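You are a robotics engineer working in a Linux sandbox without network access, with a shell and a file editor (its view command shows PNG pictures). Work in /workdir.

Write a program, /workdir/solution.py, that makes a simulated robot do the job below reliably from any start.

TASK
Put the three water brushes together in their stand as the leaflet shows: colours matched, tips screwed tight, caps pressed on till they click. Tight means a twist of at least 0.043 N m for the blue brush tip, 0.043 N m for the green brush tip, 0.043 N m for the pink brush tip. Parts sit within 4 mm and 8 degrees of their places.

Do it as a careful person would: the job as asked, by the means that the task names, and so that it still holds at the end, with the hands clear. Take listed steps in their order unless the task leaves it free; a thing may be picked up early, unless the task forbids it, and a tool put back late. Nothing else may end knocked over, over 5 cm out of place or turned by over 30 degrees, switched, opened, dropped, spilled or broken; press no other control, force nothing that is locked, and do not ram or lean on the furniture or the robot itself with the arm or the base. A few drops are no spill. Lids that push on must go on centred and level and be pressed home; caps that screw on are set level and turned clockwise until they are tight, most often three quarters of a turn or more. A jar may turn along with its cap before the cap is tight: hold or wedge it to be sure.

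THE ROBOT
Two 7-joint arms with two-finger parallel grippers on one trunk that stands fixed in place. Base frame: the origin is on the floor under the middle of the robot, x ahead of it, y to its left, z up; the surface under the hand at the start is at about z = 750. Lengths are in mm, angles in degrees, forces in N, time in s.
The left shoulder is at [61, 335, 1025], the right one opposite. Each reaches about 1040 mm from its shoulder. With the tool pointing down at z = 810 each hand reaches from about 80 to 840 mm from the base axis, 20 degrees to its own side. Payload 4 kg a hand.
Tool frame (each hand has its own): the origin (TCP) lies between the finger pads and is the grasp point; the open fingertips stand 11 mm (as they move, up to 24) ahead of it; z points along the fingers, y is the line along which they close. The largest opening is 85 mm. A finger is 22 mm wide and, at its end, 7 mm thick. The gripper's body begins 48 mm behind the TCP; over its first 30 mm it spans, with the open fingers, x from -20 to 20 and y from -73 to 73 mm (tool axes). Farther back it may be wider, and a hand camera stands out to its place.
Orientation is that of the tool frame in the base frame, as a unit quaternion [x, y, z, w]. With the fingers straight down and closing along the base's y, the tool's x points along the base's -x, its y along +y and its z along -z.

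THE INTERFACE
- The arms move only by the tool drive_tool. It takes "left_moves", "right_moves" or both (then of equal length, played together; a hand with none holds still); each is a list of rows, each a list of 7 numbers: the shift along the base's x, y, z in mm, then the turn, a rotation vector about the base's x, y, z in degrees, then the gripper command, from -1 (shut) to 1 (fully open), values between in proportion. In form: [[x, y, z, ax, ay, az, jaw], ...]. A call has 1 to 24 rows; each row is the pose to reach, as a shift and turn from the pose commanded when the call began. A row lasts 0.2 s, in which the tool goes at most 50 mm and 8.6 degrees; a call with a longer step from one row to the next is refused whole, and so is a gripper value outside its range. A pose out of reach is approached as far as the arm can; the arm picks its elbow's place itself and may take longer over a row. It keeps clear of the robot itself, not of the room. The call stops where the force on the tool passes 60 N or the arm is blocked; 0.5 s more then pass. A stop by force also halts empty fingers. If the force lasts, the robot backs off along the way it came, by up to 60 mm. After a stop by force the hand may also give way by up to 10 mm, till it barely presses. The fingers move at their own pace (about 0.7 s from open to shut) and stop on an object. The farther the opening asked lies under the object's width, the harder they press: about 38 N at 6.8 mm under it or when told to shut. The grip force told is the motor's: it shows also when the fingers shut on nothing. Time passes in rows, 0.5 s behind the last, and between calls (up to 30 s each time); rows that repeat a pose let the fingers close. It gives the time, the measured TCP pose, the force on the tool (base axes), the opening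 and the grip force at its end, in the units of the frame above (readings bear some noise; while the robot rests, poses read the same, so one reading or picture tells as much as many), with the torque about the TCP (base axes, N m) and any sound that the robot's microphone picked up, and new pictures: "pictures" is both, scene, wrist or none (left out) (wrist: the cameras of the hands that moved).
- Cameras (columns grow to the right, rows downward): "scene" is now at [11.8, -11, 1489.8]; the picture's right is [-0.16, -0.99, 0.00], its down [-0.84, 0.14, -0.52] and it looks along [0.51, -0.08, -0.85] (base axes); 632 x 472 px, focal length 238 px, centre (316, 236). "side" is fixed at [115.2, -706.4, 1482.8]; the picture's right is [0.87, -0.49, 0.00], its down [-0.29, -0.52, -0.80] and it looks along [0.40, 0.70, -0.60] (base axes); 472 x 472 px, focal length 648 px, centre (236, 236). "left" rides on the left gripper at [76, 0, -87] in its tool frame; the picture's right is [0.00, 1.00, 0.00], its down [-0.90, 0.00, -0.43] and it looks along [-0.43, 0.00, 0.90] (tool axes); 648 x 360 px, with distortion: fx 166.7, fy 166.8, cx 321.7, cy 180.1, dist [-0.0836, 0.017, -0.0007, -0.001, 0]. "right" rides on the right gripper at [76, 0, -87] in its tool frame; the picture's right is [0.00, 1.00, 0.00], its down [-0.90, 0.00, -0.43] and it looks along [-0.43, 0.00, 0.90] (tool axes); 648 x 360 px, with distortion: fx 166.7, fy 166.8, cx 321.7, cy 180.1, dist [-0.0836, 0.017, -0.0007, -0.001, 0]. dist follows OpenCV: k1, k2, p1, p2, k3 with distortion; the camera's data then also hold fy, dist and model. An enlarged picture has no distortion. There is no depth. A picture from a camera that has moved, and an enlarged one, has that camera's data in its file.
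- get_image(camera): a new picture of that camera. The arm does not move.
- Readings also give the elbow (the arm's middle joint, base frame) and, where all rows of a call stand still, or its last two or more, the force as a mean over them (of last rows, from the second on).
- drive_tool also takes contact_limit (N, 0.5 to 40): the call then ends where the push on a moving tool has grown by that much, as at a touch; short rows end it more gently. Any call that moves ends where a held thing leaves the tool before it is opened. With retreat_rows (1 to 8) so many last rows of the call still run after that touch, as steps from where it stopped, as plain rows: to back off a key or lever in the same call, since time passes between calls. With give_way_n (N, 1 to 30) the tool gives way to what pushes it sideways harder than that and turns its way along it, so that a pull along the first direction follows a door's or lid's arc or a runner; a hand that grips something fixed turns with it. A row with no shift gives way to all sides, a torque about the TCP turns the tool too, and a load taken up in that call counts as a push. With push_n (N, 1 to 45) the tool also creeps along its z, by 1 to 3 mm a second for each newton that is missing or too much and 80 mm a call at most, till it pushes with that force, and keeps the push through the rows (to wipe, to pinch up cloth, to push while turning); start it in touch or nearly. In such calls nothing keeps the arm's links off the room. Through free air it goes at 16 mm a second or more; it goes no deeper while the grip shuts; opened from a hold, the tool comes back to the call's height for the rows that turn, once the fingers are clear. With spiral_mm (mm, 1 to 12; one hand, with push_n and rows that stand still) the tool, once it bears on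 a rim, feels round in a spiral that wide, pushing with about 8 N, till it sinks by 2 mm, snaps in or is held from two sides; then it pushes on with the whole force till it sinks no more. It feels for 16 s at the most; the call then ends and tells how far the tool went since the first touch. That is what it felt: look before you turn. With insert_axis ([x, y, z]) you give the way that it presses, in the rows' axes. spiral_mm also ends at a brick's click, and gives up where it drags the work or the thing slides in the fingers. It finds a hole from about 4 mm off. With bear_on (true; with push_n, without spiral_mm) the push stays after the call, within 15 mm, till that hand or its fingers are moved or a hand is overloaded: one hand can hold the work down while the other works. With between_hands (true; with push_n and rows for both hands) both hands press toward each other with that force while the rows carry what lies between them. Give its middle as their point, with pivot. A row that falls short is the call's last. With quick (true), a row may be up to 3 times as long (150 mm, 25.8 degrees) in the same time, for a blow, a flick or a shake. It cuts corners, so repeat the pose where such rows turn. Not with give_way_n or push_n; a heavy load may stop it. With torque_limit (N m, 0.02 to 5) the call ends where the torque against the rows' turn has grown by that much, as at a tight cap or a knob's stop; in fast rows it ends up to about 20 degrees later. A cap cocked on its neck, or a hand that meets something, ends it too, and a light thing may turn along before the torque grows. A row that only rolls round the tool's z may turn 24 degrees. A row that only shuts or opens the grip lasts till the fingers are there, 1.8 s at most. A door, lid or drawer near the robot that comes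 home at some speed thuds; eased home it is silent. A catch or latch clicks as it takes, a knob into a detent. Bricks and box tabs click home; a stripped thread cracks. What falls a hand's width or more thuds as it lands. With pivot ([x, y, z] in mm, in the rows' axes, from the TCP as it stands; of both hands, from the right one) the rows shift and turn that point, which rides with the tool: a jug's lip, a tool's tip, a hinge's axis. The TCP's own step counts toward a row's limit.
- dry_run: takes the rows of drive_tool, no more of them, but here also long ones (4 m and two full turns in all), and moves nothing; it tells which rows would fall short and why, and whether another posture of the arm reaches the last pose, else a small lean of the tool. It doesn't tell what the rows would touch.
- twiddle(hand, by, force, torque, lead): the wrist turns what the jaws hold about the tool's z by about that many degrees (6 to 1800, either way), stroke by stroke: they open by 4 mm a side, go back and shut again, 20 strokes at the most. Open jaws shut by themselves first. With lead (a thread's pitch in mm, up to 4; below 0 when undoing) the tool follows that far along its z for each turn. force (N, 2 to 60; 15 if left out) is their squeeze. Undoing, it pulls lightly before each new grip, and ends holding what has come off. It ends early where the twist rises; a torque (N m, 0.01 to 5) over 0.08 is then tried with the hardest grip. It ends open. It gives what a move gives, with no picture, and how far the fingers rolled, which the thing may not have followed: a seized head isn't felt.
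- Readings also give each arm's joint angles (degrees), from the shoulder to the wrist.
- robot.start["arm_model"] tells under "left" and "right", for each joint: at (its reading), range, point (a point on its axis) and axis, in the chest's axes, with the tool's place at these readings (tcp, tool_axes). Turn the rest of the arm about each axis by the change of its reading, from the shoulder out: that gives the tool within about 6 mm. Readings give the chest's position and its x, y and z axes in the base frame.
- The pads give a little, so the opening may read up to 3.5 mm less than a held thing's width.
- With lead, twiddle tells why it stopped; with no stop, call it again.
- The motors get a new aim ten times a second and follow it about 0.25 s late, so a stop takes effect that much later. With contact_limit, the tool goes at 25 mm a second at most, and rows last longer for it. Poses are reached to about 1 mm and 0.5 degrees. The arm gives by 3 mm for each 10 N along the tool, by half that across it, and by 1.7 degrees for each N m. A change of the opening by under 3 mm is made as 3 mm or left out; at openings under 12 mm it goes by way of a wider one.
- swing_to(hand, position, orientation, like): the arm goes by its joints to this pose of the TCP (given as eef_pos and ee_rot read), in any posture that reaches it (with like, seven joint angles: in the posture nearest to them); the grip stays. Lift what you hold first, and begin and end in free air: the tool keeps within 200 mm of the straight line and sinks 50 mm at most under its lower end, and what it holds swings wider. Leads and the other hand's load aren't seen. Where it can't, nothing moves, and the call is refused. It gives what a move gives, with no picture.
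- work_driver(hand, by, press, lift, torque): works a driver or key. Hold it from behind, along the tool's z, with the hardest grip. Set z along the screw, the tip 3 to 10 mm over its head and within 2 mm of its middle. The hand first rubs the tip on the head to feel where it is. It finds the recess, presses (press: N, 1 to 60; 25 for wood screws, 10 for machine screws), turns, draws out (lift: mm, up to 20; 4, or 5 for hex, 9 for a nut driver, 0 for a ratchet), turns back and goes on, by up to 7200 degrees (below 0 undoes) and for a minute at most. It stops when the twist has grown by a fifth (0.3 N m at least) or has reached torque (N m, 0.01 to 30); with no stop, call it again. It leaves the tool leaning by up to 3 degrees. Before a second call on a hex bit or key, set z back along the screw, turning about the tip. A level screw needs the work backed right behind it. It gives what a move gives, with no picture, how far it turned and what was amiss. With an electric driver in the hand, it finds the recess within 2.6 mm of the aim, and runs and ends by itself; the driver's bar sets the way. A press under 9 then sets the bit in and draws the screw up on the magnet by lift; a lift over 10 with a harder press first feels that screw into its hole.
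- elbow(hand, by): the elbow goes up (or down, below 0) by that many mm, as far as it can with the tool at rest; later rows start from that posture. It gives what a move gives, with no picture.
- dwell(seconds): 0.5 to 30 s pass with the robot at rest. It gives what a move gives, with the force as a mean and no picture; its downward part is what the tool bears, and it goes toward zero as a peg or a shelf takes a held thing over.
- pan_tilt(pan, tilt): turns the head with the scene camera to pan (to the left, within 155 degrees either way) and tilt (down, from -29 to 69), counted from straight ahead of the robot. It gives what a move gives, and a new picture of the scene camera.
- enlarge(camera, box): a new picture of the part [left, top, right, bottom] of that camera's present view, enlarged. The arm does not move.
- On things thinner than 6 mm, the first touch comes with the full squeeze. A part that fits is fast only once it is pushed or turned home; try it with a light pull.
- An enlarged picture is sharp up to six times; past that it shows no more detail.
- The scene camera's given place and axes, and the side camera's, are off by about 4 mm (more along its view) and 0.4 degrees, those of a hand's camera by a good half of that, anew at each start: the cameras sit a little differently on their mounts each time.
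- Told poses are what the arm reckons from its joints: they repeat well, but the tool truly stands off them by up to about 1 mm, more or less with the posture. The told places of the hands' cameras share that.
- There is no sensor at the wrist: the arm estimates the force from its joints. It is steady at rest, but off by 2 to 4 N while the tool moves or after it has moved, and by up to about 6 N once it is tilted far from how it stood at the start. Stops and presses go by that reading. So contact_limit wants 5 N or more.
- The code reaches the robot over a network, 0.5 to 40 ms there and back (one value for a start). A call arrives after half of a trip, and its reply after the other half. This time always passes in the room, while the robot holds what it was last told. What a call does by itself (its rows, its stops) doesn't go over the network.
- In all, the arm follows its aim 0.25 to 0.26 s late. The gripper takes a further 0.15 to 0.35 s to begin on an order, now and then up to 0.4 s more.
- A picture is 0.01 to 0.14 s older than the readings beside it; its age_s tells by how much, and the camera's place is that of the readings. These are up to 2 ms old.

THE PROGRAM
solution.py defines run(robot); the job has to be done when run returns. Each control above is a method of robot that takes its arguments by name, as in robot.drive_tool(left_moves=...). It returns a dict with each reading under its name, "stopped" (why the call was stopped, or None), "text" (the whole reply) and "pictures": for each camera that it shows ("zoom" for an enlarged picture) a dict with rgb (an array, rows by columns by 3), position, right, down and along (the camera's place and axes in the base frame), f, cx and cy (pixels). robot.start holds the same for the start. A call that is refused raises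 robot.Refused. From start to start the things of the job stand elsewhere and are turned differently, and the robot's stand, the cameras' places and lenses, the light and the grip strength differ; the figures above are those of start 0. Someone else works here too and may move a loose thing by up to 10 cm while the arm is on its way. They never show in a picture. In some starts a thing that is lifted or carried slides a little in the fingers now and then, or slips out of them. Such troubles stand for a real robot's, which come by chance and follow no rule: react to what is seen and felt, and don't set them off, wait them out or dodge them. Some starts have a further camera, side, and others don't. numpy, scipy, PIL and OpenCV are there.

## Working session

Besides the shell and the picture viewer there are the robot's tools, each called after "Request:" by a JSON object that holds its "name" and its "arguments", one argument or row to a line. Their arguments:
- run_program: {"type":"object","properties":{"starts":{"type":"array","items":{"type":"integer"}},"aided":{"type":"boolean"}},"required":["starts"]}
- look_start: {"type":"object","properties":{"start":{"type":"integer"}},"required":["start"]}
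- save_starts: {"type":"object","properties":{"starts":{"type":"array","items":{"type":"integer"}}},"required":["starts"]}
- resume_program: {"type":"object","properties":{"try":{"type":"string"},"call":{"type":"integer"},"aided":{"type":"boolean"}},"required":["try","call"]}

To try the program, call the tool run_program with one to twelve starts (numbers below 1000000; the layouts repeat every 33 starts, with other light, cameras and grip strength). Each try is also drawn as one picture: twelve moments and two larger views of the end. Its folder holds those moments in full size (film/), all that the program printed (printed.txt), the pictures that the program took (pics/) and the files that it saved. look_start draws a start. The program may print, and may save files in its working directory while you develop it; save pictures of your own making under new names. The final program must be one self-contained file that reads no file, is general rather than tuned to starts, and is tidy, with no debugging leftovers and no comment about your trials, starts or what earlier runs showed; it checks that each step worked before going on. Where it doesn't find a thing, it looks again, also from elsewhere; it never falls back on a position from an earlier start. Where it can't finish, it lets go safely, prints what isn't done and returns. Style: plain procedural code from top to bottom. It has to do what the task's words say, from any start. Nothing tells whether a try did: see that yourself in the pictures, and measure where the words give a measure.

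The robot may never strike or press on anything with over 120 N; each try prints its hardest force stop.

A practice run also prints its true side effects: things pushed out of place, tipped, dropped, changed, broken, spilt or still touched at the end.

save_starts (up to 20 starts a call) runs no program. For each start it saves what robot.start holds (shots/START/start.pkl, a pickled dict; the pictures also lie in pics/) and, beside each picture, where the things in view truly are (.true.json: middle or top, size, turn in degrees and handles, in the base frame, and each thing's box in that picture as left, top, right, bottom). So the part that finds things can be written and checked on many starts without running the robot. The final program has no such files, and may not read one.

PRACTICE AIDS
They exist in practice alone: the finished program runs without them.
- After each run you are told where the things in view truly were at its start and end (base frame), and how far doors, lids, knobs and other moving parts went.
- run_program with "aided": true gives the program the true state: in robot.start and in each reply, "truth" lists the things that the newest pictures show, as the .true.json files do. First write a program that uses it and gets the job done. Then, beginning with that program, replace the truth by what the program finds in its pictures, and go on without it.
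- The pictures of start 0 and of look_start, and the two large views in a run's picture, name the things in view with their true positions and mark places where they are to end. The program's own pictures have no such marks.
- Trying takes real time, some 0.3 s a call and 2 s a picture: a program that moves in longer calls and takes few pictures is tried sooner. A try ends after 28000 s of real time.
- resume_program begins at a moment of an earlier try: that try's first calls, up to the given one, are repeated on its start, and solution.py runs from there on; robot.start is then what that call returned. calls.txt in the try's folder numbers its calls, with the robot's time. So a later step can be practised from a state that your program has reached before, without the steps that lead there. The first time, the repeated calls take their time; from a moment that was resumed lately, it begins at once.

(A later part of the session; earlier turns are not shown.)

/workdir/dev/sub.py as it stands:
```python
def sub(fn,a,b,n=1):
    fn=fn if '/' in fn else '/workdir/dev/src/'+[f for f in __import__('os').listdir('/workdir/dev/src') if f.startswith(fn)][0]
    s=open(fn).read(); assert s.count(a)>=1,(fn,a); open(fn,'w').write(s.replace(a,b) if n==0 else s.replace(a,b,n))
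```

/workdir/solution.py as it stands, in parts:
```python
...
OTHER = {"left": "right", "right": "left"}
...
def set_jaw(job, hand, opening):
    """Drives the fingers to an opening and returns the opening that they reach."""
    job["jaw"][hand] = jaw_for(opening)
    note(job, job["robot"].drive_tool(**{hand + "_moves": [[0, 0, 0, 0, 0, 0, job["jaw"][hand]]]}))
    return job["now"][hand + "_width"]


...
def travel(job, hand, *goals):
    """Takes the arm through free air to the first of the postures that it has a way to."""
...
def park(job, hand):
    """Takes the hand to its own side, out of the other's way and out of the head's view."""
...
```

```bash
cd /workdir && cat dev/build.sh && grep -n "def come_from_above" -A60 dev/src/*.py | head -120
```

```text
#!/bin/bash
# build.sh [extra files]: concatenates dev/src/*.py (+ extra) into solution.py
cd /workdir; cat dev/src/*.py "$@" > solution.py; python3 -m py_compile solution.py
dev/src/80_work.py:313:def come_from_above(job, brush, height, opening):
dev/src/80_work.py-314-    """Brings a hand's fingertips straight down to so high over a barrel's lower end; returns the hand.
dev/src/80_work.py-315-
dev/src/80_work.py-316-    The hand leans only where the brush stands too far off for an upright one.
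dev/src/80_work.py-317-    """
dev/src/80_work.py-318-    barrel = placed(job, "barrel", brush)
dev/src/80_work.py-319-    p = barrel["p"] + (height + FINGER_END) * UP
dev/src/80_work.py-320-    rise = clear_height(job) + 10 + FINGER_END - p[2]
dev/src/80_work.py-321-    ways = ways_down(job, p, rise, opening, 0.0) or ways_down(job, p, rise, opening, FAR_LEAN)
dev/src/80_work.py-322-    if not ways:
dev/src/80_work.py-323-        raise Setback("no hand can get over the %s brush" % brush)
dev/src/80_work.py-324-    _, hand, q = min(ways, key=lambda way: way[0])
dev/src/80_work.py-325-    park(job, OTHER[hand])
dev/src/80_work.py-326-    set_jaw(job, hand, opening)
dev/src/80_work.py-327-    travel(job, hand, q)
dev/src/80_work.py-328-    if not check_stand(job, [look(job, hand, job["stand"]["p"], 100)]):
dev/src/80_work.py-329-        raise Setback("the stand has been moved")
dev/src/80_work.py-330-    check_brush(job, hand, brush)
dev/src/80_work.py-331-    p = barrel["p"] + height * barrel["R"][:, 2] + FINGER_END * UP
dev/src/80_work.py-332-    go(job, hand, p + rise * UP)
dev/src/80_work.py-333-    drive(job, hand, p, step=4, contact_limit=8)
dev/src/80_work.py-334-    if tool_pose(job, hand)[0][2] > p[2] + 3:
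dev/src/80_work.py-335-        raise Setback("the fingers met something over the %s brush" % brush)
dev/src/80_work.py-336-    return hand
dev/src/80_work.py-337-
dev/src/80_work.py-338-
dev/src/80_work.py-339-def withdraw(job, hand):
dev/src/80_work.py-340-    """Takes an empty hand straight up, clear of all that stands in the stand."""
dev/src/80_work.py-341-    p = job["aim"][hand][0]
dev/src/80_work.py-342-    drive(job, hand, p + max(clear_height(job) + 5 + FINGER_END - p[2], 10) * UP, step=15)
dev/src/80_work.py-343-
dev/src/80_work.py-344-
dev/src/80_work.py-345-def screw_by_wrist(job, hand, brush):
dev/src/80_work.py-346-    """Screws a tip on with an upright hand till it withstands the twist that makes it tight."""
dev/src/80_work.py-347-    for _ in range(8):
dev/src/80_work.py-348-        reply = note(job, job["robot"].twiddle(hand=hand, by=1260, force=15, torque=TIGHT, lead=THREAD_PITCH))
dev/src/80_work.py-349-        job["aim"][hand], job["jaw"][hand] = tool_pose(job, hand), jaw_for(WIDTHS["tip"] + LETTING_GO)
dev/src/80_work.py-350-        job["turned"][brush] += reply["fingers rolled"]
dev/src/80_work.py-351-        if "torque" in (reply["stopped"] or "") and abs(reply["fingers rolled"]) < 40:
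dev/src/80_work.py-352-            break
dev/src/80_work.py-353-    else:
dev/src/80_work.py-354-        raise Setback("the tip does not get tight")
dev/src/80_work.py-355-    if job["turned"][brush] < 270:
dev/src/80_work.py-356-        raise Setback("the tip sticks before it is screwed down")
dev/src/80_work.py-357-    withdraw(job, hand)
dev/src/80_work.py-358-
dev/src/80_work.py-359-
dev/src/80_work.py-360-def thread_left(job, hand, brush):
dev/src/80_work.py-361-    """How far a tip is seen to stand over its barrel's collar."""
dev/src/80_work.py-362-    fit_fixtures(job, [job["stand"]], [look(job, hand, job["stand"]["p"], 110)], 3, 0, 5)
dev/src/80_work.py-363-    barrel, tip = placed(job, "barrel", brush).copy(), placed(job, "tip", brush).copy()
dev/src/80_work.py-364-    others = job | {"parts": all_but(job, in_stand(job, brush))}
dev/src/80_work.py-365-    pictures = [look(job, name, [tip["p"] - 30 * UP, upper_end(tip)], 20) for name in (hand, "scene")]
dev/src/80_work.py-366-    fit(others, [leeway([barrel, tip], pictures, barrel["p"], np.eye(3), [1.2, 1.2, 0.6], [0.8, 0.8, 1.5])], 4.0)
dev/src/80_work.py-367-    fit(others, [leeway([one], pictures, tip["p"], barrel["R"], [0.1, 0.1, 2], [0, 0, 0]) for one in (tip, barrel)], 3.0, 4, 1.0)
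dev/src/80_work.py-368-    return (tip["p"] - barrel["p"]) @ barrel["R"][:, 2] - SEATS["tip"] + THREAD_TRAVEL
dev/src/80_work.py-369-
dev/src/80_work.py-370-
dev/src/80_work.py-371-def screw_by_arm(job, hand, brush):
dev/src/80_work.py-372-    """Screws a tip on with strokes of a leaning hand, down its whole thread and on till the pads slip on it.
dev/src/80_work.py-373-
```

```bash
cd /workdir && grep -n "def travel" -A50 dev/src/30_move.py; grep -n "def ways_down" -A30 dev/src/80_work.py; grep -n "travel(" dev/src/*.py
```

```text
149:def travel(job, hand, *goals):
150-    """Takes the arm through free air to the first of the postures that it has a way to."""
151-    for margin in (18.0, 26.0, 36.0):
152-        if joint_travel(joints(job, hand), goals[0]) < 0.7:
153-            return
154-        ways = (find_way(job, hand, goal, margin) for goal in goals)
155-        way = next((one for one in ways if one is not None), None)
156-        if way is None:
157-            raise Setback("no free way for the %s arm" % hand)
158-        if swing_through(job, hand, way):
159-            return
160-        note(job, job["robot"].dwell(seconds=0.5))
161-    raise Setback("the %s arm did not take the way that was planned" % hand)
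162-
163-
164-def best_posture(job, hand, p, R, extra_cost=0.0, margin=18.0):
165-    """The easiest free posture for any of the tool poses."""
166-    arm, p, R = job["arm"][hand], np.reshape(p, (-1, 3)), np.reshape(R, (-1, 3, 3))
167-    extra_cost, best, least = np.broadcast_to(extra_cost, len(p)), None, np.inf
168-    for poses in np.array_split(np.argsort(extra_cost), -(-len(p) // 40)):
169-        if extra_cost[poses[0]] > least - 50:
170-            break
171-        which, q = postures(arm, p[poses], R[poses])
172-        cost = extra_cost[poses][which] + awkwardness(arm, q) + 0.4 * effort(joints(job, hand), q)
173-        for batch in np.array_split(np.argsort(cost), len(q) // 60 + 1):
174-            batch = batch[cost[batch] < least]
175-            free = batch[free_room(job, hand, q[batch], tool_balls(job, hand)) > margin] if len(batch) else []
176-            if len(free):
177-                best, least = q[free[0]], cost[free[0]]
178-    if best is None:
179-        raise Setback("the %s arm can't reach a pose that is needed" % hand)
180-    return best
181-
182-
183-def park(job, hand):
184-    """Takes the hand to its own side, out of the other's way and out of the head's view."""
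185-    if hand not in job["parked"]:
186-        p = np.tile([230.0, 560.0 * SIDE[hand], job["table_z"] + 330], (8, 1))
187-        job["parked"][hand] = best_posture(job, hand, p, frame(np.tile(-UP, (8, 1)), heading(np.arange(8) * 45.0)))
188-    if joint_travel(joints(job, hand), job["parked"][hand]) > 8:
189-        travel(job, hand, job["parked"][hand])
297:def ways_down(job, p, rise, opening, lean):
298-    """Ways (cost, hand, posture) to come straight down to p; a hand that leans must be able to turn round the vertical there."""
299-    R, ways = frame(np.tile(-UP, (24, 1)), heading(np.arange(24) * 15.0)) @ turn(EY, lean), []
300-    balls = hand_balls(opening)
301-    for hand in HANDS:
302-        arm = job["arm"][hand]
303-        which, q, cost = approaches(job, hand, np.tile(p, (24, 1)), R, rise * UP, opening)
304-        for angle in (HALF_STROKE, -HALF_STROKE) if lean and len(q) else ():
305-            turned, reached = follow(arm, q, p, turn(UP, angle) @ R[which], 8)
306-            reached &= free_room(job, hand, turned, balls[balls[:, 2] < -60], alone=True) > 4
307-            cost = np.where(reached, np.maximum(cost, awkwardness(arm, turned)), np.inf)
308-        cost = cost + 0.5 * effort(joints(job, hand), q)
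309-        ways += [(total, hand, one) for total, one in zip(cost, q) if np.isfinite(total)]
310-    return ways
311-
312-
313-def come_from_above(job, brush, height, opening):
314-    """Brings a hand's fingertips straight down to so high over a barrel's lower end; returns the hand.
315-
316-    The hand leans only where the brush stands too far off for an upright one.
317-    """
318-    barrel = placed(job, "barrel", brush)
319-    p = barrel["p"] + (height + FINGER_END) * UP
320-    rise = clear_height(job) + 10 + FINGER_END - p[2]
321-    ways = ways_down(job, p, rise, opening, 0.0) or ways_down(job, p, rise, opening, FAR_LEAN)
322-    if not ways:
323-        raise Setback("no hand can get over the %s brush" % brush)
324-    _, hand, q = min(ways, key=lambda way: way[0])
325-    park(job, OTHER[hand])
326-    set_jaw(job, hand, opening)
327-    travel(job, hand, q)
dev/src/20_arms.py:90:def joint_travel(q0, q1):
dev/src/20_arms.py:97:    return joint_travel(q0, q1) + 80 * (q0[..., 5] * q1[..., 5] < 0)
dev/src/30_move.py:90:        cost = joint_travel(ways[:, :-1], ways[:, 1:]).sum(1) + straight_weight * detour
dev/src/30_move.py:95:            path = np.concatenate([between(a, b, int(joint_travel(a, b) / 1.5) + 2) for a, b in zip(way, way[1:])])
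dev/src/30_move.py:96:            needed = np.minimum(margin, np.minimum(end_gaps[0] + 0.8 * joint_travel(path, start),
dev/src/30_move.py:97:                                                   end_gaps[1] + 0.8 * joint_travel(path, goal)))
dev/src/30_move.py:149:def travel(job, hand, *goals):
dev/src/30_move.py:152:        if joint_travel(joints(job, hand), goals[0]) < 0.7:
dev/src/30_move.py:188:    if joint_travel(joints(job, hand), job["parked"][hand]) > 8:
dev/src/30_move.py:189:        travel(job, hand, job["parked"][hand])
dev/src/60_survey.py:60:    out = {hand: joint_travel(joints(job, hand), job["parked"][hand]) > 8 for hand in HANDS}
dev/src/60_survey.py:81:            travel(job, hand, best_posture(job, hand, p, R, cost))
dev/src/70_plan.py:87:    cost = np.maximum(awkwardness(arm, q), awkwardness(arm, low)) + 2 * np.maximum(joint_travel(q, low) - 20, 0)
dev/src/80_work.py:22:    travel(job, hand, plan["q"])
dev/src/80_work.py:70:    travel(job, hand, *q[np.argsort(cost + 0.4 * effort(joints(job, hand), q))[:5]])
dev/src/80_work.py:172:        travel(job, OTHER[hand], best_posture(job, OTHER[hand], p, R, np.where(seen > 0, cost, 999), 45))
dev/src/80_work.py:327:    travel(job, hand, q)
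```

```bash
cd /workdir && cp -r dev/src /tmp/src_041 && python3 - <<'E'
exec(open('/workdir/dev/sub.py').read())
sub('80','''    _, hand, q = min(ways, key=lambda way: way[0])
    park(job, OTHER[hand])
    set_jaw(job, hand, opening)
    travel(job, hand, q)
''','''    ways.sort(key=lambda way: way[0])
    hand = ways[0][1]
    park(job, OTHER[hand])
    set_jaw(job, hand, opening)
    travel(job, hand, *[q for _, whose, q in ways if whose == hand][:5])
''')
E
dev/build.sh && wc -l solution.py && grep -nE "truth|open\(|pickle|print\(" solution.py; python3 -m pyflakes solution.py 2>/dev/null; sed -n 1,80p solution.py
```

```text
2254 solution.py
2169:        print("%s: %s." % (what, setback))
2254:    print("Not done: %s." % ", ".join(left) if left else "All three brushes are together.")
"""Puts three water brushes together in their stand: barrels, then tips, then caps.

Lengths are in mm, angles in degrees, places in the base frame unless a name says otherwise.
A part's own frame has its origin in its lower end and its z toward its upper end.
"""
import collections
import contextlib
import functools
import itertools

import cv2
import numpy as np
from scipy.spatial import ConvexHull
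from scipy.spatial.transform import Rotation

HANDS = ("left", "right")
OTHER = {"left": "right", "right": "left"}
SIDE = {"left": 1, "right": -1}
KINDS = ("barrel", "tip", "cap")
COLOURS = ("blue", "green", "pink")
EX, EY, UP = np.eye(3)

# The gripper.
FULL_OPENING = 85.2
FINGER_END = 24.4
HAND_CAMERA = np.array([76.0, 0.0, -87.0])


class Setback(Exception):
    """A step did not work; the message says what was seen or felt."""


# ---------------------------------------------------------------- geometry

def unit(v):
    v = np.asarray(v, float)
    return v / np.linalg.norm(v, axis=-1, keepdims=True)


def norm(v):
    return np.linalg.norm(v, axis=-1)


def heading(degrees):
    a = np.radians(degrees)
    return np.stack([np.cos(a), np.sin(a), 0.0 * a], -1)


def bearing(v):
    return np.degrees(np.arctan2(v[..., 1], v[..., 0]))


def combinations(*choices):
    """One array for each list of choices; together they hold every combination."""
    return np.array(list(itertools.product(*choices)), float).T


def angle_between(a, b):
    return np.degrees(np.arccos(np.clip(np.sum(unit(a) * unit(b), -1), -1, 1)))


def turn(axis, degrees):
    """Rotation matrices about one axis."""
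    x, y, z = unit(axis)
    k = np.array([[0, -z, y], [z, 0, -x], [-y, x, 0]])
    a = np.radians(np.asarray(degrees, float))[..., None, None]
    return np.eye(3) + np.sin(a) * k + (1 - np.cos(a)) * (k @ k)


def rotvec(R):
    return Rotation.from_matrix(R).as_rotvec(degrees=True)


def from_rotvec(v):
    return Rotation.from_rotvec(v, degrees=True).as_matrix()


def frame(z, x):
    """Axes with the given z, and x as near to the given one as can be."""
    z = unit(z)
```

```bash
cd /workdir && cat dev/src/90_main.py
```

```text
# ---------------------------------------------------------------- the job

TRIES = 8


def get_clear(job, hand):
    """Takes a hand up from where a step has left it; an empty one opens a little first."""
    part = job["held"].get(hand)
    if part is not None and not holds(job, hand, part["kind"]):
        job["parts"] = all_but(job, [job["held"].pop(hand)])
    if hand not in job["held"] and 3 < job["now"][hand + "_width"] < 20:
        set_jaw(job, hand, job["now"][hand + "_width"] + LETTING_GO)
    if job["stand"] is not None and tool_pose(job, hand)[0][2] < clear_height(job) + 50:
        drive(job, hand, job["aim"][hand][0] + 60 * UP, step=10)


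def put_down(job, hand):
    """Lowers what a hand holds till it rests on whatever is under it, and lets go."""
    p = job["aim"][hand][0]
    drive(job, hand, np.r_[p[:2], job["table_z"]], step=5, contact_limit=6)
    let_go(job, hand, HOVER)


def recover(job):
    """After a setback: takes the hands up and clear, and lays down what they still hold."""
    note(job, job["robot"].dwell(seconds=1.0))
    for hand in HANDS:
        for lay_down in (lay_aside, lay_aside, put_down):
            with contextlib.suppress(*job["faults"]):
                get_clear(job, hand)
                if hand in job["held"]:
                    lay_down(job, hand)
                break


def attempt(job, what, step, *arguments):
    """Does a step and tells whether it worked; if not, says why and brings the robot to a safe state."""
    try:
        step(job, *arguments)
    except job["faults"] as setback:
        print("%s: %s." % (what, setback))
        recover(job)
        return False
    return True


def make_reachable(job, part):
    """Moves a tip or cap if the hands could no longer get at it once the barrels stand beside it."""
    picture, later = examine(job, part), finished_job(job, part["kind"])
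    goal = goal_on(later, part["kind"], part["colour"] or "green")
    if plan_pick(later, part, goal, enough=150) is None:
        move_aside(job, part, picture)
    else:
        part["reachable"] = True


def clear_the_way(job):
    for _ in range(TRIES):
        stand = box(job["stand"]["p"], job["stand"]["R"], STAND_HALF)
        close = [part for part in loose(job) if part["kind"] != "barrel" and not part.get("reachable")
                 and distance(middle(part), stand) < 75]
        if close:
            attempt(job, "Clearing the way", make_reachable, close[job["random"].integers(len(close))])


def fetch(job, kind, brush):
    """Gets a part for a brush into a hand, with a grip that is good for setting it on; returns the hand."""
    for _ in range(4):
        if loose_part(job, kind, brush) is None:
            survey(job, kind, brush)
        part = loose_part(job, kind, brush)
        picture = examine(job, part)
        plan = plan_pick(job, part, goal_on(job, kind, brush))
        if plan is not None and fumbles_at(job, part) != 3:
            return take(job, part, plan, picture)
        move_aside(job, part, picture)
    raise Setback("no good grip was found")


def do_step(job, kind, brush, again):
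    """Sets a part on its brush and makes it fast."""
    job["heard"] = ""
    if again and placed(job, kind, brush) is None and (kind, None if kind == "cap" else brush) in missing(job):
        look_on_brush(job, kind, brush)
    if placed(job, kind, brush) is None:
        hand = fetch(job, kind, brush)
        set_on(job, hand, brush)
        if kind == "barrel":
            check_brush(job, hand, brush)
    if kind == "tip":
        screw_tight(job, brush)
    if kind == "cap":
        press_home(job, brush)
    placed(job, kind, brush)["state"] = "done"


def is_done(job, kind, brush):
    part = placed(job, kind, brush)
    return part is not None and part["state"] == "done"


def next_step(job, tries):
    """The first step of the leaflet that is still open and can be tried, or None."""
    def urgency(brush):
        part = loose_part(job, kind, brush)
        return tries[kind, brush] // 2, 999 if part is None else norm(middle(part) - job["stand"]["p"])

    for i, kind in enumerate(KINDS):
        due = [brush for brush in ("green", "blue", "pink") if not is_done(job, kind, brush)
               and all(is_done(job, earlier, brush) for earlier in KINDS[:i]) and tries[kind, brush] < TRIES]
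        if due:
            return kind, min(due, key=urgency)
    return None


def run(robot):
    job, tries = begin(robot), collections.Counter()
    if any(attempt(job, "Looking the work over", first_survey) for _ in range(3)):
        clear_the_way(job)
        while (step := next_step(job, tries)) is not None:
            attempt(job, "The %s of the %s brush" % step, do_step, *step, tries[step] > 0)
            tries[step] += 1
    for hand in HANDS:
        attempt(job, "Taking the %s hand away" % hand, park, hand)
    left = ["%s of the %s brush" % (kind, brush) for kind in KINDS for brush in COLOURS if not is_done(job, kind, brush)]
    print("Not done: %s." % ", ".join(left) if left else "All three brushes are together.")
```

Request:
{"name": "run_program", "arguments": {
  "starts": [32,86,87,89,90,91,93,95,96,97,176,112]
}}

```text
start 32: the program ran to its end; ended at 968 s after 486 calls; force stops 0; side effects: none; picture: runs/042_start32/film.png
truly, at the start (base frame, mm): water brush stand middle [568.0, 156.0, 780.0], turned -89.0 degrees; blue brush barrel middle [395.0, 96.0, 770.0], turned 92.0 degrees; green brush barrel middle [445.0, 96.0, 770.0], turned 92.0 degrees; pink brush barrel middle [345.0, 96.0, 770.0], turned 92.0 degrees; blue brush tip middle [331.0, 257.0, 769.0], turned 53.0 degrees; water brush cap middle [469.0, -78.0, 771.0], turned 1.0 degrees; green brush tip middle [493.0, 280.0, 767.0], turned -3.0 degrees; water brush cap middle [571.0, -40.0, 771.0], turned 178.0 degrees; pink brush tip middle [441.0, 373.0, 755.0], turned -49.0 degrees; water brush cap middle [497.0, 62.0, 771.0], turned -173.0 degrees; water brush drawing board middle [565.0, 100.0, 762.0], turned -90.0 degrees; leaflet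 middle [722.0, 100.0, 895.0], turned -90.0 degrees
truly, at the end (base frame, mm): water brush stand middle [564.0, 221.0, 780.0], turned -89.0 degrees; blue brush barrel middle [562.0, 286.0, 818.0], turned -91.0 degrees; green brush barrel middle [564.0, 221.0, 818.0], turned -89.0 degrees; pink brush barrel middle [565.0, 156.0, 818.0], turned -89.0 degrees; blue brush tip middle [562.0, 286.0, 879.0], turned 105.0 degrees; water brush cap middle [565.0, 156.0, 884.0], turned 165.0 degrees; green brush tip middle [564.0, 221.0, 881.0], turned 61.0 degrees; water brush cap middle [562.0, 286.0, 884.0], turned 0.0 degrees; pink brush tip middle [565.0, 156.0, 883.0], turned -84.0 degrees; water brush cap middle [564.0, 221.0, 884.0], turned 2.0 degrees
The barrel of the pink brush: the right arm was stopped on its way: stopped (right hand): the held thing left the tool; the commanded pose is now the measured one.
All three brushes are together.

start 86: the program ran to its end; ended at 911 s after 429 calls; force stops 0; side effects: none; picture: runs/042_start86/film.png
truly, at the start (base frame, mm): water brush stand middle [470.0, 150.0, 780.0], turned -90.0 degrees; blue brush barrel middle [345.0, 145.0, 770.0], turned 89.0 degrees; green brush barrel middle [395.0, 145.0, 770.0], turned 89.0 degrees; pink brush barrel middle [295.0, 145.0, 770.0], turned 89.0 degrees; blue brush tip middle [525.0, 362.0, 769.0], turned -60.0 degrees; water brush cap middle [321.0, -13.0, 771.0], turned -54.0 degrees; green brush tip middle [278.0, 227.0, 767.0], turned -73.0 degrees; water brush cap middle [450.0, -73.0, 771.0], turned -167.0 degrees; pink brush tip middle [329.0, 231.0, 767.0], turned -133.0 degrees; water brush cap middle [282.0, 52.0, 771.0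], turned -158.0 degrees; leaflet middle [672.0, 150.0, 895.0], turned -90.0 degrees; water brush drawing board middle [515.0, 150.0, 762.0], turned -90.0 degrees
truly, at the end (base frame, mm): water brush stand middle [470.0, 150.0, 780.0], turned -90.0 degrees; blue brush barrel middle [470.0, 215.0, 818.0], turned -92.0 degrees; green brush barrel middle [470.0, 150.0, 818.0], turned -92.0 degrees; pink brush barrel middle [470.0, 85.0, 818.0], turned -2.0 degrees; blue brush tip middle [470.0, 215.0, 879.0], turned 90.0 degrees; water brush cap middle [470.0, 215.0, 884.0], turned -30.0 degrees; green brush tip middle [470.0, 150.0, 881.0], turned 103.0 degrees; water brush cap middle [470.0, 85.0, 884.0], turned -151.0 degrees; pink brush tip middle [470.0, 85.0, 883.0], turned 74.0 degrees; water brush cap middle [470.0, 150.0, 884.0], turned 180.0 degrees
All three brushes are together.

start 87: the program ran to its end; ended at 916 s after 442 calls; force stops 0; side effects: none; picture: runs/042_start87/film.png
truly, at the start (base frame, mm): water brush stand middle [420.0, 200.0, 780.0], turned -90.0 degrees; blue brush barrel middle [295.0, 195.0, 770.0], turned 89.0 degrees; green brush barrel middle [345.0, 195.0, 770.0], turned 89.0 degrees; pink brush barrel middle [245.0, 195.0, 770.0], turned 89.0 degrees; blue brush tip middle [303.0, 326.0, 769.0], turned -13.0 degrees; water brush cap middle [304.0, 96.0, 771.0], turned -157.0 degrees; green brush tip middle [259.0, 71.0, 767.0], turned -78.0 degrees; water brush cap middle [473.0, 24.0, 771.0], turned 105.0 degrees; pink brush tip middle [235.0, 304.0, 767.0], turned -138.0 degrees; water brush cap middle [331.0, 24.0, 771.0], turned -97.0 degrees; leaflet middle [622.0, 200.0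, 895.0], turned -90.0 degrees; water brush drawing board middle [465.0, 200.0, 762.0], turned -90.0 degrees
truly, at the end (base frame, mm): water brush stand middle [420.0, 200.0, 780.0], turned -90.0 degrees; blue brush barrel middle [420.0, 265.0, 818.0], turned -92.0 degrees; green brush barrel middle [420.0, 200.0, 818.0], turned -92.0 degrees; pink brush barrel middle [420.0, 135.0, 818.0], turned 90.0 degrees; blue brush tip middle [420.0, 265.0, 879.0], turned 74.0 degrees; water brush cap middle [420.0, 200.0, 884.0], turned 88.0 degrees; green brush tip middle [420.0, 200.0, 881.0], turned -107.0 degrees; water brush cap middle [420.0, 265.0, 884.0], turned -23.0 degrees; pink brush tip middle [420.0, 135.0, 883.0], turned -44.0 degrees; water brush cap middle [420.0, 135.0, 884.0], turned -134.0 degrees
All three brushes are together.

start 89: the program ran to its end; ended at 890 s after 453 calls; force stops 0; side effects: none; picture: runs/042_start89/film.png
truly, at the start (base frame, mm): water brush stand middle [532.0, 137.0, 780.0], turned 96.0 degrees; blue brush barrel middle [395.0, 145.0, 770.0], turned 90.0 degrees; green brush barrel middle [445.0, 145.0, 770.0], turned 90.0 degrees; pink brush barrel middle [345.0, 145.0, 770.0], turned 90.0 degrees; blue brush tip middle [432.0, 276.0, 769.0], turned -153.0 degrees; water brush cap middle [550.0, -14.0, 771.0], turned -61.0 degrees; green brush tip middle [556.0, 429.0, 755.0], turned -168.0 degrees; water brush cap middle [477.0, -23.0, 771.0], turned -132.0 degrees; pink brush tip middle [370.0, 463.0, 755.0], turned -6.0 degrees; water brush cap middle [569.0, -56.0, 771.0], turned 171.0 degrees; leaflet middle [722.0, 150.0, 895.0], turned -90.0 degrees; water brush drawing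 board middle [565.0, 150.0, 762.0], turned -90.0 degrees
truly, at the end (base frame, mm): water brush stand middle [532.0, 137.0, 780.0], turned 96.0 degrees; blue brush barrel middle [538.0, 72.0, 818.0], turned 94.0 degrees; green brush barrel middle [532.0, 137.0, 818.0], turned -85.0 degrees; pink brush barrel middle [525.0, 202.0, 818.0], turned -87.0 degrees; blue brush tip middle [538.0, 72.0, 879.0], turned -86.0 degrees; water brush cap middle [532.0, 137.0, 884.0], turned -25.0 degrees; green brush tip middle [532.0, 137.0, 881.0], turned 111.0 degrees; water brush cap middle [538.0, 72.0, 884.0], turned -162.0 degrees; pink brush tip middle [525.0, 202.0, 883.0], turned 65.0 degrees; water brush cap middle [525.0, 202.0, 884.0], turned -9.0 degrees
All three brushes are together.

start 90: the program ran to its end; ended at 958 s after 454 calls; force stops 0; side effects: none; picture: runs/042_start90/film.png
truly, at the start (base frame, mm): water brush stand middle [535.0, 181.0, 780.0], turned -104.0 degrees; blue brush barrel middle [395.0, 145.0, 770.0], turned 90.0 degrees; green brush barrel middle [445.0, 145.0, 770.0], turned 90.0 degrees; pink brush barrel middle [345.0, 145.0, 770.0], turned 90.0 degrees; blue brush tip middle [534.0, 405.0, 756.0], turned -137.0 degrees; water brush cap middle [385.0, -81.0, 771.0], turned 136.0 degrees; green brush tip middle [332.0, 234.0, 767.0], turned 38.0 degrees; water brush cap middle [335.0, -42.0, 771.0], turned -93.0 degrees; pink brush tip middle [441.0, 303.0, 767.0], turned 130.0 degrees; water brush cap middle [568.0, -75.0, 771.0], turned 25.0 degrees; water brush drawing board middle [565.0, 150.0, 762.0], turned -90.0 degrees; leaflet middle [722.0, 150.0, 895.0], turned -90.0 degrees
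truly, at the end (base frame, mm): water brush stand middle [535.0, 181.0, 780.0], turned -104.0 degrees; blue brush barrel middle [551.0, 244.0, 818.0], turned -106.0 degrees; green brush barrel middle [535.0, 181.0, 818.0], turned -105.0 degrees; pink brush barrel middle [519.0, 118.0, 818.0], turned 75.0 degrees; blue brush tip middle [551.0, 244.0, 879.0], turned -60.0 degrees; water brush cap middle [519.0, 118.0, 884.0], turned -163.0 degrees; green brush tip middle [535.0, 181.0, 881.0], turned 61.0 degrees; water brush cap middle [551.0, 244.0, 884.0], turned -14.0 degrees; pink brush tip middle [519.0, 118.0, 883.0], turned -45.0 degrees; water brush cap middle [535.0, 181.0, 884.0], turned 59.0 degrees
All three brushes are together.

start 91: the program ran to its end; ended at 1007 s after 507 calls; force stops 0; side effects: none; picture: runs/042_start91/film.png
truly, at the start (base frame, mm): water brush stand middle [464.0, 98.0, 780.0], turned 96.0 degrees; blue brush barrel middle [295.0, 46.0, 770.0], turned 92.0 degrees; green brush barrel middle [345.0, 46.0, 770.0], turned 92.0 degrees; pink brush barrel middle [245.0, 46.0, 770.0], turned 92.0 degrees; blue brush tip middle [405.0, 294.0, 760.0], turned 136.0 degrees; water brush cap middle [495.0, -120.0, 771.0], turned -178.0 degrees; green brush tip middle [225.0, 170.0, 767.0], turned 6.0 degrees; water brush cap middle [210.0, -161.0, 771.0], turned -162.0 degrees; pink brush tip middle [486.0, -34.0, 767.0], turned 93.0 degrees; water brush cap middle [215.0, 101.0, 771.0], turned 119.0 degrees; leaflet middle [622.0, 50.0, 895.0], turned -90.0 degrees; water brush drawing board middle [465.0, 50.0, 762.0], turned -90.0 degrees
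truly, at the end (base frame, mm): water brush stand middle [462.0, 100.0, 780.0], turned 94.0 degrees; blue brush barrel middle [466.0, 35.0, 818.0], turned 91.0 degrees; green brush barrel middle [461.0, 100.0, 818.0], turned -88.0 degrees; pink brush barrel middle [457.0, 165.0, 818.0], turned -88.0 degrees; blue brush tip middle [466.0, 35.0, 879.0], turned 86.0 degrees; water brush cap middle [461.0, 100.0, 884.0], turned 120.0 degrees; green brush tip middle [461.0, 100.0, 881.0], turned 180.0 degrees; water brush cap middle [457.0, 165.0, 884.0], turned -25.0 degrees; pink brush tip middle [457.0, 165.0, 883.0], turned 61.0 degrees; water brush cap middle [466.0, 35.0, 884.0], turned 140.0 degrees
All three brushes are together.

start 93: the program ran to its end; ended at 977 s after 484 calls; force stops 0; side effects: none; picture: runs/042_start93/film.png
truly, at the start (base frame, mm): water brush stand middle [420.0, 50.0, 780.0], turned -90.0 degrees; blue brush barrel middle [295.0, 46.0, 770.0], turned 89.0 degrees; green brush barrel middle [345.0, 46.0, 770.0], turned 89.0 degrees; pink brush barrel middle [245.0, 46.0, 770.0], turned 89.0 degrees; blue brush tip middle [330.0, 154.0, 769.0], turned 163.0 degrees; water brush cap middle [259.0, 174.0, 771.0], turned 128.0 degrees; green brush tip middle [193.0, 125.0, 755.0], turned 121.0 degrees; water brush cap middle [500.0, -28.0, 771.0], turned 142.0 degrees; pink brush tip middle [497.0, 41.0, 768.0], turned 119.0 degrees; water brush cap middle [216.0, -96.0, 771.0], turned -43.0 degrees; leaflet middle [622.0, 50.0, 895.0], turned -90.0 degrees; water brush drawing board middle [465.0, 50.0, 762.0], turned -90.0 degrees
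truly, at the end (base frame, mm): water brush stand middle [415.0, 130.0, 780.0], turned -90.0 degrees; blue brush barrel middle [415.0, 195.0, 818.0], turned -91.0 degrees; green brush barrel middle [415.0, 130.0, 818.0], turned -92.0 degrees; pink brush barrel middle [415.0, 65.0, 818.0], turned 88.0 degrees; blue brush tip middle [415.0, 195.0, 879.0], turned -64.0 degrees; water brush cap middle [415.0, 130.0, 884.0], turned -10.0 degrees; green brush tip middle [415.0, 130.0, 881.0], turned -50.0 degrees; water brush cap middle [415.0, 195.0, 884.0], turned -6.0 degrees; pink brush tip middle [415.0, 65.0, 883.0], turned -78.0 degrees; water brush cap middle [415.0, 65.0, 884.0], turned 149.0 degrees
The tip of the green brush: the fingers met something over the green tip.
All three brushes are together.

start 95: the program ran to its end; ended at 1077 s after 554 calls; force stops 0; side effects: none; picture: runs/042_start95/film.png
truly, at the start (base frame, mm): water brush stand middle [470.0, 50.0, 780.0], turned -90.0 degrees; blue brush barrel middle [345.0, 46.0, 770.0], turned 89.0 degrees; green brush barrel middle [395.0, 46.0, 770.0], turned 89.0 degrees; pink brush barrel middle [295.0, 46.0, 770.0], turned 89.0 degrees; blue brush tip middle [326.0, 147.0, 769.0], turned -20.0 degrees; water brush cap middle [355.0, -176.0, 771.0], turned -106.0 degrees; green brush tip middle [265.0, -5.0, 769.0], turned -44.0 degrees; water brush cap middle [470.0, -107.0, 771.0], turned -93.0 degrees; pink brush tip middle [461.0, 218.0, 768.0], turned -163.0 degrees; water brush cap middle [257.0, 48.0, 771.0], turned 137.0 degrees; leaflet middle [672.0, 50.0, 895.0], turned -90.0 degrees; water brush drawing board middle [515.0, 50.0, 762.0], turned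 -90.0 degrees
truly, at the end (base frame, mm): water brush stand middle [470.0, 50.0, 780.0], turned -90.0 degrees; blue brush barrel middle [470.0, 115.0, 818.0], turned -93.0 degrees; green brush barrel middle [470.0, 50.0, 818.0], turned -92.0 degrees; pink brush barrel middle [470.0, -15.0, 818.0], turned 89.0 degrees; blue brush tip middle [470.0, 115.0, 879.0], turned -108.0 degrees; water brush cap middle [470.0, -15.0, 884.0], turned -147.0 degrees; green brush tip middle [470.0, 50.0, 881.0], turned -92.0 degrees; water brush cap middle [470.0, 50.0, 884.0], turned 78.0 degrees; pink brush tip middle [470.0, -15.0, 883.0], turned 11.0 degrees; water brush cap middle [470.0, 115.0, 884.0], turned -3.0 degrees
The tip of the pink brush: the right hand did not get where it should: stopped in row 3 (right hand): the held thing left the tool; the commanded pose is now the measured one.
The tip of the green brush: the right arm was stopped on its way: stopped (right hand): the held thing left the tool; the commanded pose is now the measured one.
The tip of the pink brush: the right arm was stopped on its way: stopped (right hand): the held thing left the tool; the commanded pose is now the measured one.
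All three brushes are together.

start 96: the program ran to its end; ended at 909 s after 456 calls; force stops 0; side effects: none; picture: runs/042_start96/film.png
truly, at the start (base frame, mm): water brush stand middle [570.0, 100.0, 780.0], turned -90.0 degrees; blue brush barrel middle [445.0, 96.0, 770.0], turned 89.0 degrees; green brush barrel middle [495.0, 96.0, 770.0], turned 89.0 degrees; pink brush barrel middle [395.0, 96.0, 770.0], turned 89.0 degrees; blue brush tip middle [583.0, 258.0, 769.0], turned 8.0 degrees; water brush cap middle [573.0, -34.0, 771.0], turned -40.0 degrees; green brush tip middle [357.0, 23.0, 767.0], turned 147.0 degrees; water brush cap middle [610.0, -110.0, 771.0], turned 13.0 degrees; pink brush tip middle [513.0, 229.0, 767.0], turned -68.0 degrees; water brush cap middle [468.0, -137.0, 769.0], turned 155.0 degrees; water brush drawing board middle [615.0, 100.0, 762.0], turned -90.0 degrees; leaflet middle [772.0, 100.0, 895.0], turned -90.0 degrees
truly, at the end (base frame, mm): water brush stand middle [570.0, 101.0, 780.0], turned -90.0 degrees; blue brush barrel middle [570.0, 165.0, 818.0], turned -90.0 degrees; green brush barrel middle [570.0, 101.0, 818.0], turned -90.0 degrees; pink brush barrel middle [570.0, 36.0, 818.0], turned 88.0 degrees; blue brush tip middle [570.0, 165.0, 879.0], turned 58.0 degrees; water brush cap middle [570.0, 101.0, 884.0], turned 0.0 degrees; green brush tip middle [570.0, 101.0, 881.0], turned -149.0 degrees; water brush cap middle [570.0, 165.0, 884.0], turned 73.0 degrees; pink brush tip middle [570.0, 36.0, 883.0], turned 82.0 degrees; water brush cap middle [570.0, 36.0, 884.0], turned -145.0 degrees
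All three brushes are together.

start 97: the program ran to its end; ended at 897 s after 442 calls; force stops 0; side effects: none; picture: runs/042_start97/film.png
truly, at the start (base frame, mm): water brush stand middle [420.0, 200.0, 780.0], turned -90.0 degrees; blue brush barrel middle [295.0, 195.0, 770.0], turned 89.0 degrees; green brush barrel middle [345.0, 195.0, 770.0], turned 89.0 degrees; pink brush barrel middle [245.0, 195.0, 770.0], turned 89.0 degrees; blue brush tip middle [282.0, 88.0, 769.0], turned -133.0 degrees; water brush cap middle [492.0, 140.0, 771.0], turned -149.0 degrees; green brush tip middle [268.0, 431.0, 769.0], turned 166.0 degrees; water brush cap middle [496.0, 202.0, 771.0], turned 124.0 degrees; pink brush tip middle [331.0, 312.0, 767.0], turned -39.0 degrees; water brush cap middle [488.0, 101.0, 771.0], turned 43.0 degrees; leaflet middle [622.0, 200.0, 895.0], turned -90.0 degrees; water brush drawing board middle [465.0, 200.0, 762.0], turned -90.0 degrees
truly, at the end (base frame, mm): water brush stand middle [420.0, 200.0, 780.0], turned -90.0 degrees; blue brush barrel middle [421.0, 265.0, 818.0], turned -93.0 degrees; green brush barrel middle [421.0, 200.0, 818.0], turned -91.0 degrees; pink brush barrel middle [420.0, 135.0, 818.0], turned 88.0 degrees; blue brush tip middle [421.0, 265.0, 879.0], turned 58.0 degrees; water brush cap middle [421.0, 200.0, 884.0], turned -17.0 degrees; green brush tip middle [421.0, 200.0, 881.0], turned 76.0 degrees; water brush cap middle [420.0, 135.0, 884.0], turned 166.0 degrees; pink brush tip middle [420.0, 135.0, 883.0], turned 73.0 degrees; water brush cap middle [421.0, 265.0, 884.0], turned -16.0 degrees
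All three brushes are together.

start 176: the program ran to its end; ended at 938 s after 536 calls; force stops 0; side effects: none; picture: runs/042_start176/film.png
truly, at the start (base frame, mm): water brush stand middle [704.0, 50.0, 780.0], turned -50.0 degrees; blue brush barrel middle [601.0, -42.0, 770.0], turned 135.0 degrees; green brush barrel middle [636.0, -7.0, 770.0], turned 135.0 degrees; pink brush barrel middle [565.0, -77.0, 770.0], turned 135.0 degrees; blue brush tip middle [745.0, 105.0, 769.0], turned -36.0 degrees; water brush cap middle [828.0, -41.0, 771.0], turned -27.0 degrees; green brush tip middle [373.0, 36.0, 755.0], turned -114.0 degrees; water brush cap middle [713.0, -59.0, 771.0], turned 178.0 degrees; pink brush tip middle [434.0, 17.0, 768.0], turned 131.0 degrees; water brush cap middle [517.0, 35.0, 771.0], turned -149.0 degrees; water brush drawing board middle [718.0, 81.0, 762.0], turned -45.0 degrees
truly, at the end (base frame, mm): water brush stand middle [702.0, 49.0, 780.0], turned -51.0 degrees; blue brush barrel middle [661.0, 100.0, 818.0], turned 37.0 degrees; green brush barrel middle [703.0, 49.0, 818.0], turned 39.0 degrees; pink brush barrel middle [744.0, -1.0, 818.0], turned 128.0 degrees; blue brush tip middle [661.0, 100.0, 879.0], turned 112.0 degrees; water brush cap middle [744.0, -1.0, 884.0], turned 136.0 degrees; green brush tip middle [372.0, 36.0, 756.0], turned -161.0 degrees; water brush cap middle [661.0, 100.0, 884.0], turned 156.0 degrees; pink brush tip middle [744.0, -1.0, 883.0], turned -79.0 degrees; water brush cap middle [517.0, 35.0, 771.0], turned -149.0 degrees
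The barrel of the pink brush: the right arm was stopped on its way: stopped (right hand): the held thing left the tool; the commanded pose is now the measured one.
The tip of the green brush: the fingers missed the green tip.
The tip of the green brush: the fingers have no room at the green tip.
The tip of the green brush: the fingers can't get at the green tip.
The tip of the green brush: the fingers can't get at the green tip.
The tip of the green brush: the fingers can't get at the green tip.
The tip of the green brush: the fingers can't get at the green tip.
The tip of the green brush: the fingers can't get at the green tip.
The tip of the green brush: the fingers can't get at the green tip.
Not done: tip of the green brush, cap of the green brush.

start 112: the program ran to its end; ended at 955 s after 463 calls; force stops 0; side effects: none; picture: runs/042_start112/film.png
truly, at the start (base frame, mm): water brush stand middle [436.0, 7.0, 780.0], turned 100.0 degrees; blue brush barrel middle [295.0, -4.0, 770.0], turned 90.0 degrees; green brush barrel middle [345.0, -4.0, 770.0], turned 90.0 degrees; pink brush barrel middle [245.0, -4.0, 770.0], turned 90.0 degrees; blue brush tip middle [491.0, 243.0, 756.0], turned 172.0 degrees; water brush cap middle [272.0, -110.0, 771.0], turned 146.0 degrees; green brush tip middle [298.0, 66.0, 768.0], turned -180.0 degrees; water brush cap middle [468.0, -231.0, 771.0], turned -155.0 degrees; pink brush tip middle [350.0, -97.0, 768.0], turned 85.0 degrees; water brush cap middle [462.0, -167.0, 771.0], turned -155.0 degrees; leaflet middle [622.0, 0.0, 895.0], turned -90.0 degrees; water brush drawing board middle [465.0, 0.0, 762.0], turned -90.0 degrees
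truly, at the end (base frame, mm): water brush stand middle [436.0, 7.0, 780.0], turned 100.0 degrees; blue brush barrel middle [447.0, -57.0, 818.0], turned 9.0 degrees; green brush barrel middle [436.0, 7.0, 818.0], turned -84.0 degrees; pink brush barrel middle [425.0, 71.0, 818.0], turned -82.0 degrees; blue brush tip middle [447.0, -57.0, 879.0], turned 55.0 degrees; water brush cap middle [447.0, -57.0, 884.0], turned -141.0 degrees; green brush tip middle [436.0, 7.0, 881.0], turned -172.0 degrees; water brush cap middle [425.0, 71.0, 884.0], turned -29.0 degrees; pink brush tip middle [425.0, 71.0, 883.0], turned -36.0 degrees; water brush cap middle [436.0, 7.0, 884.0], turned -163.0 degrees
All three brushes are together.
```

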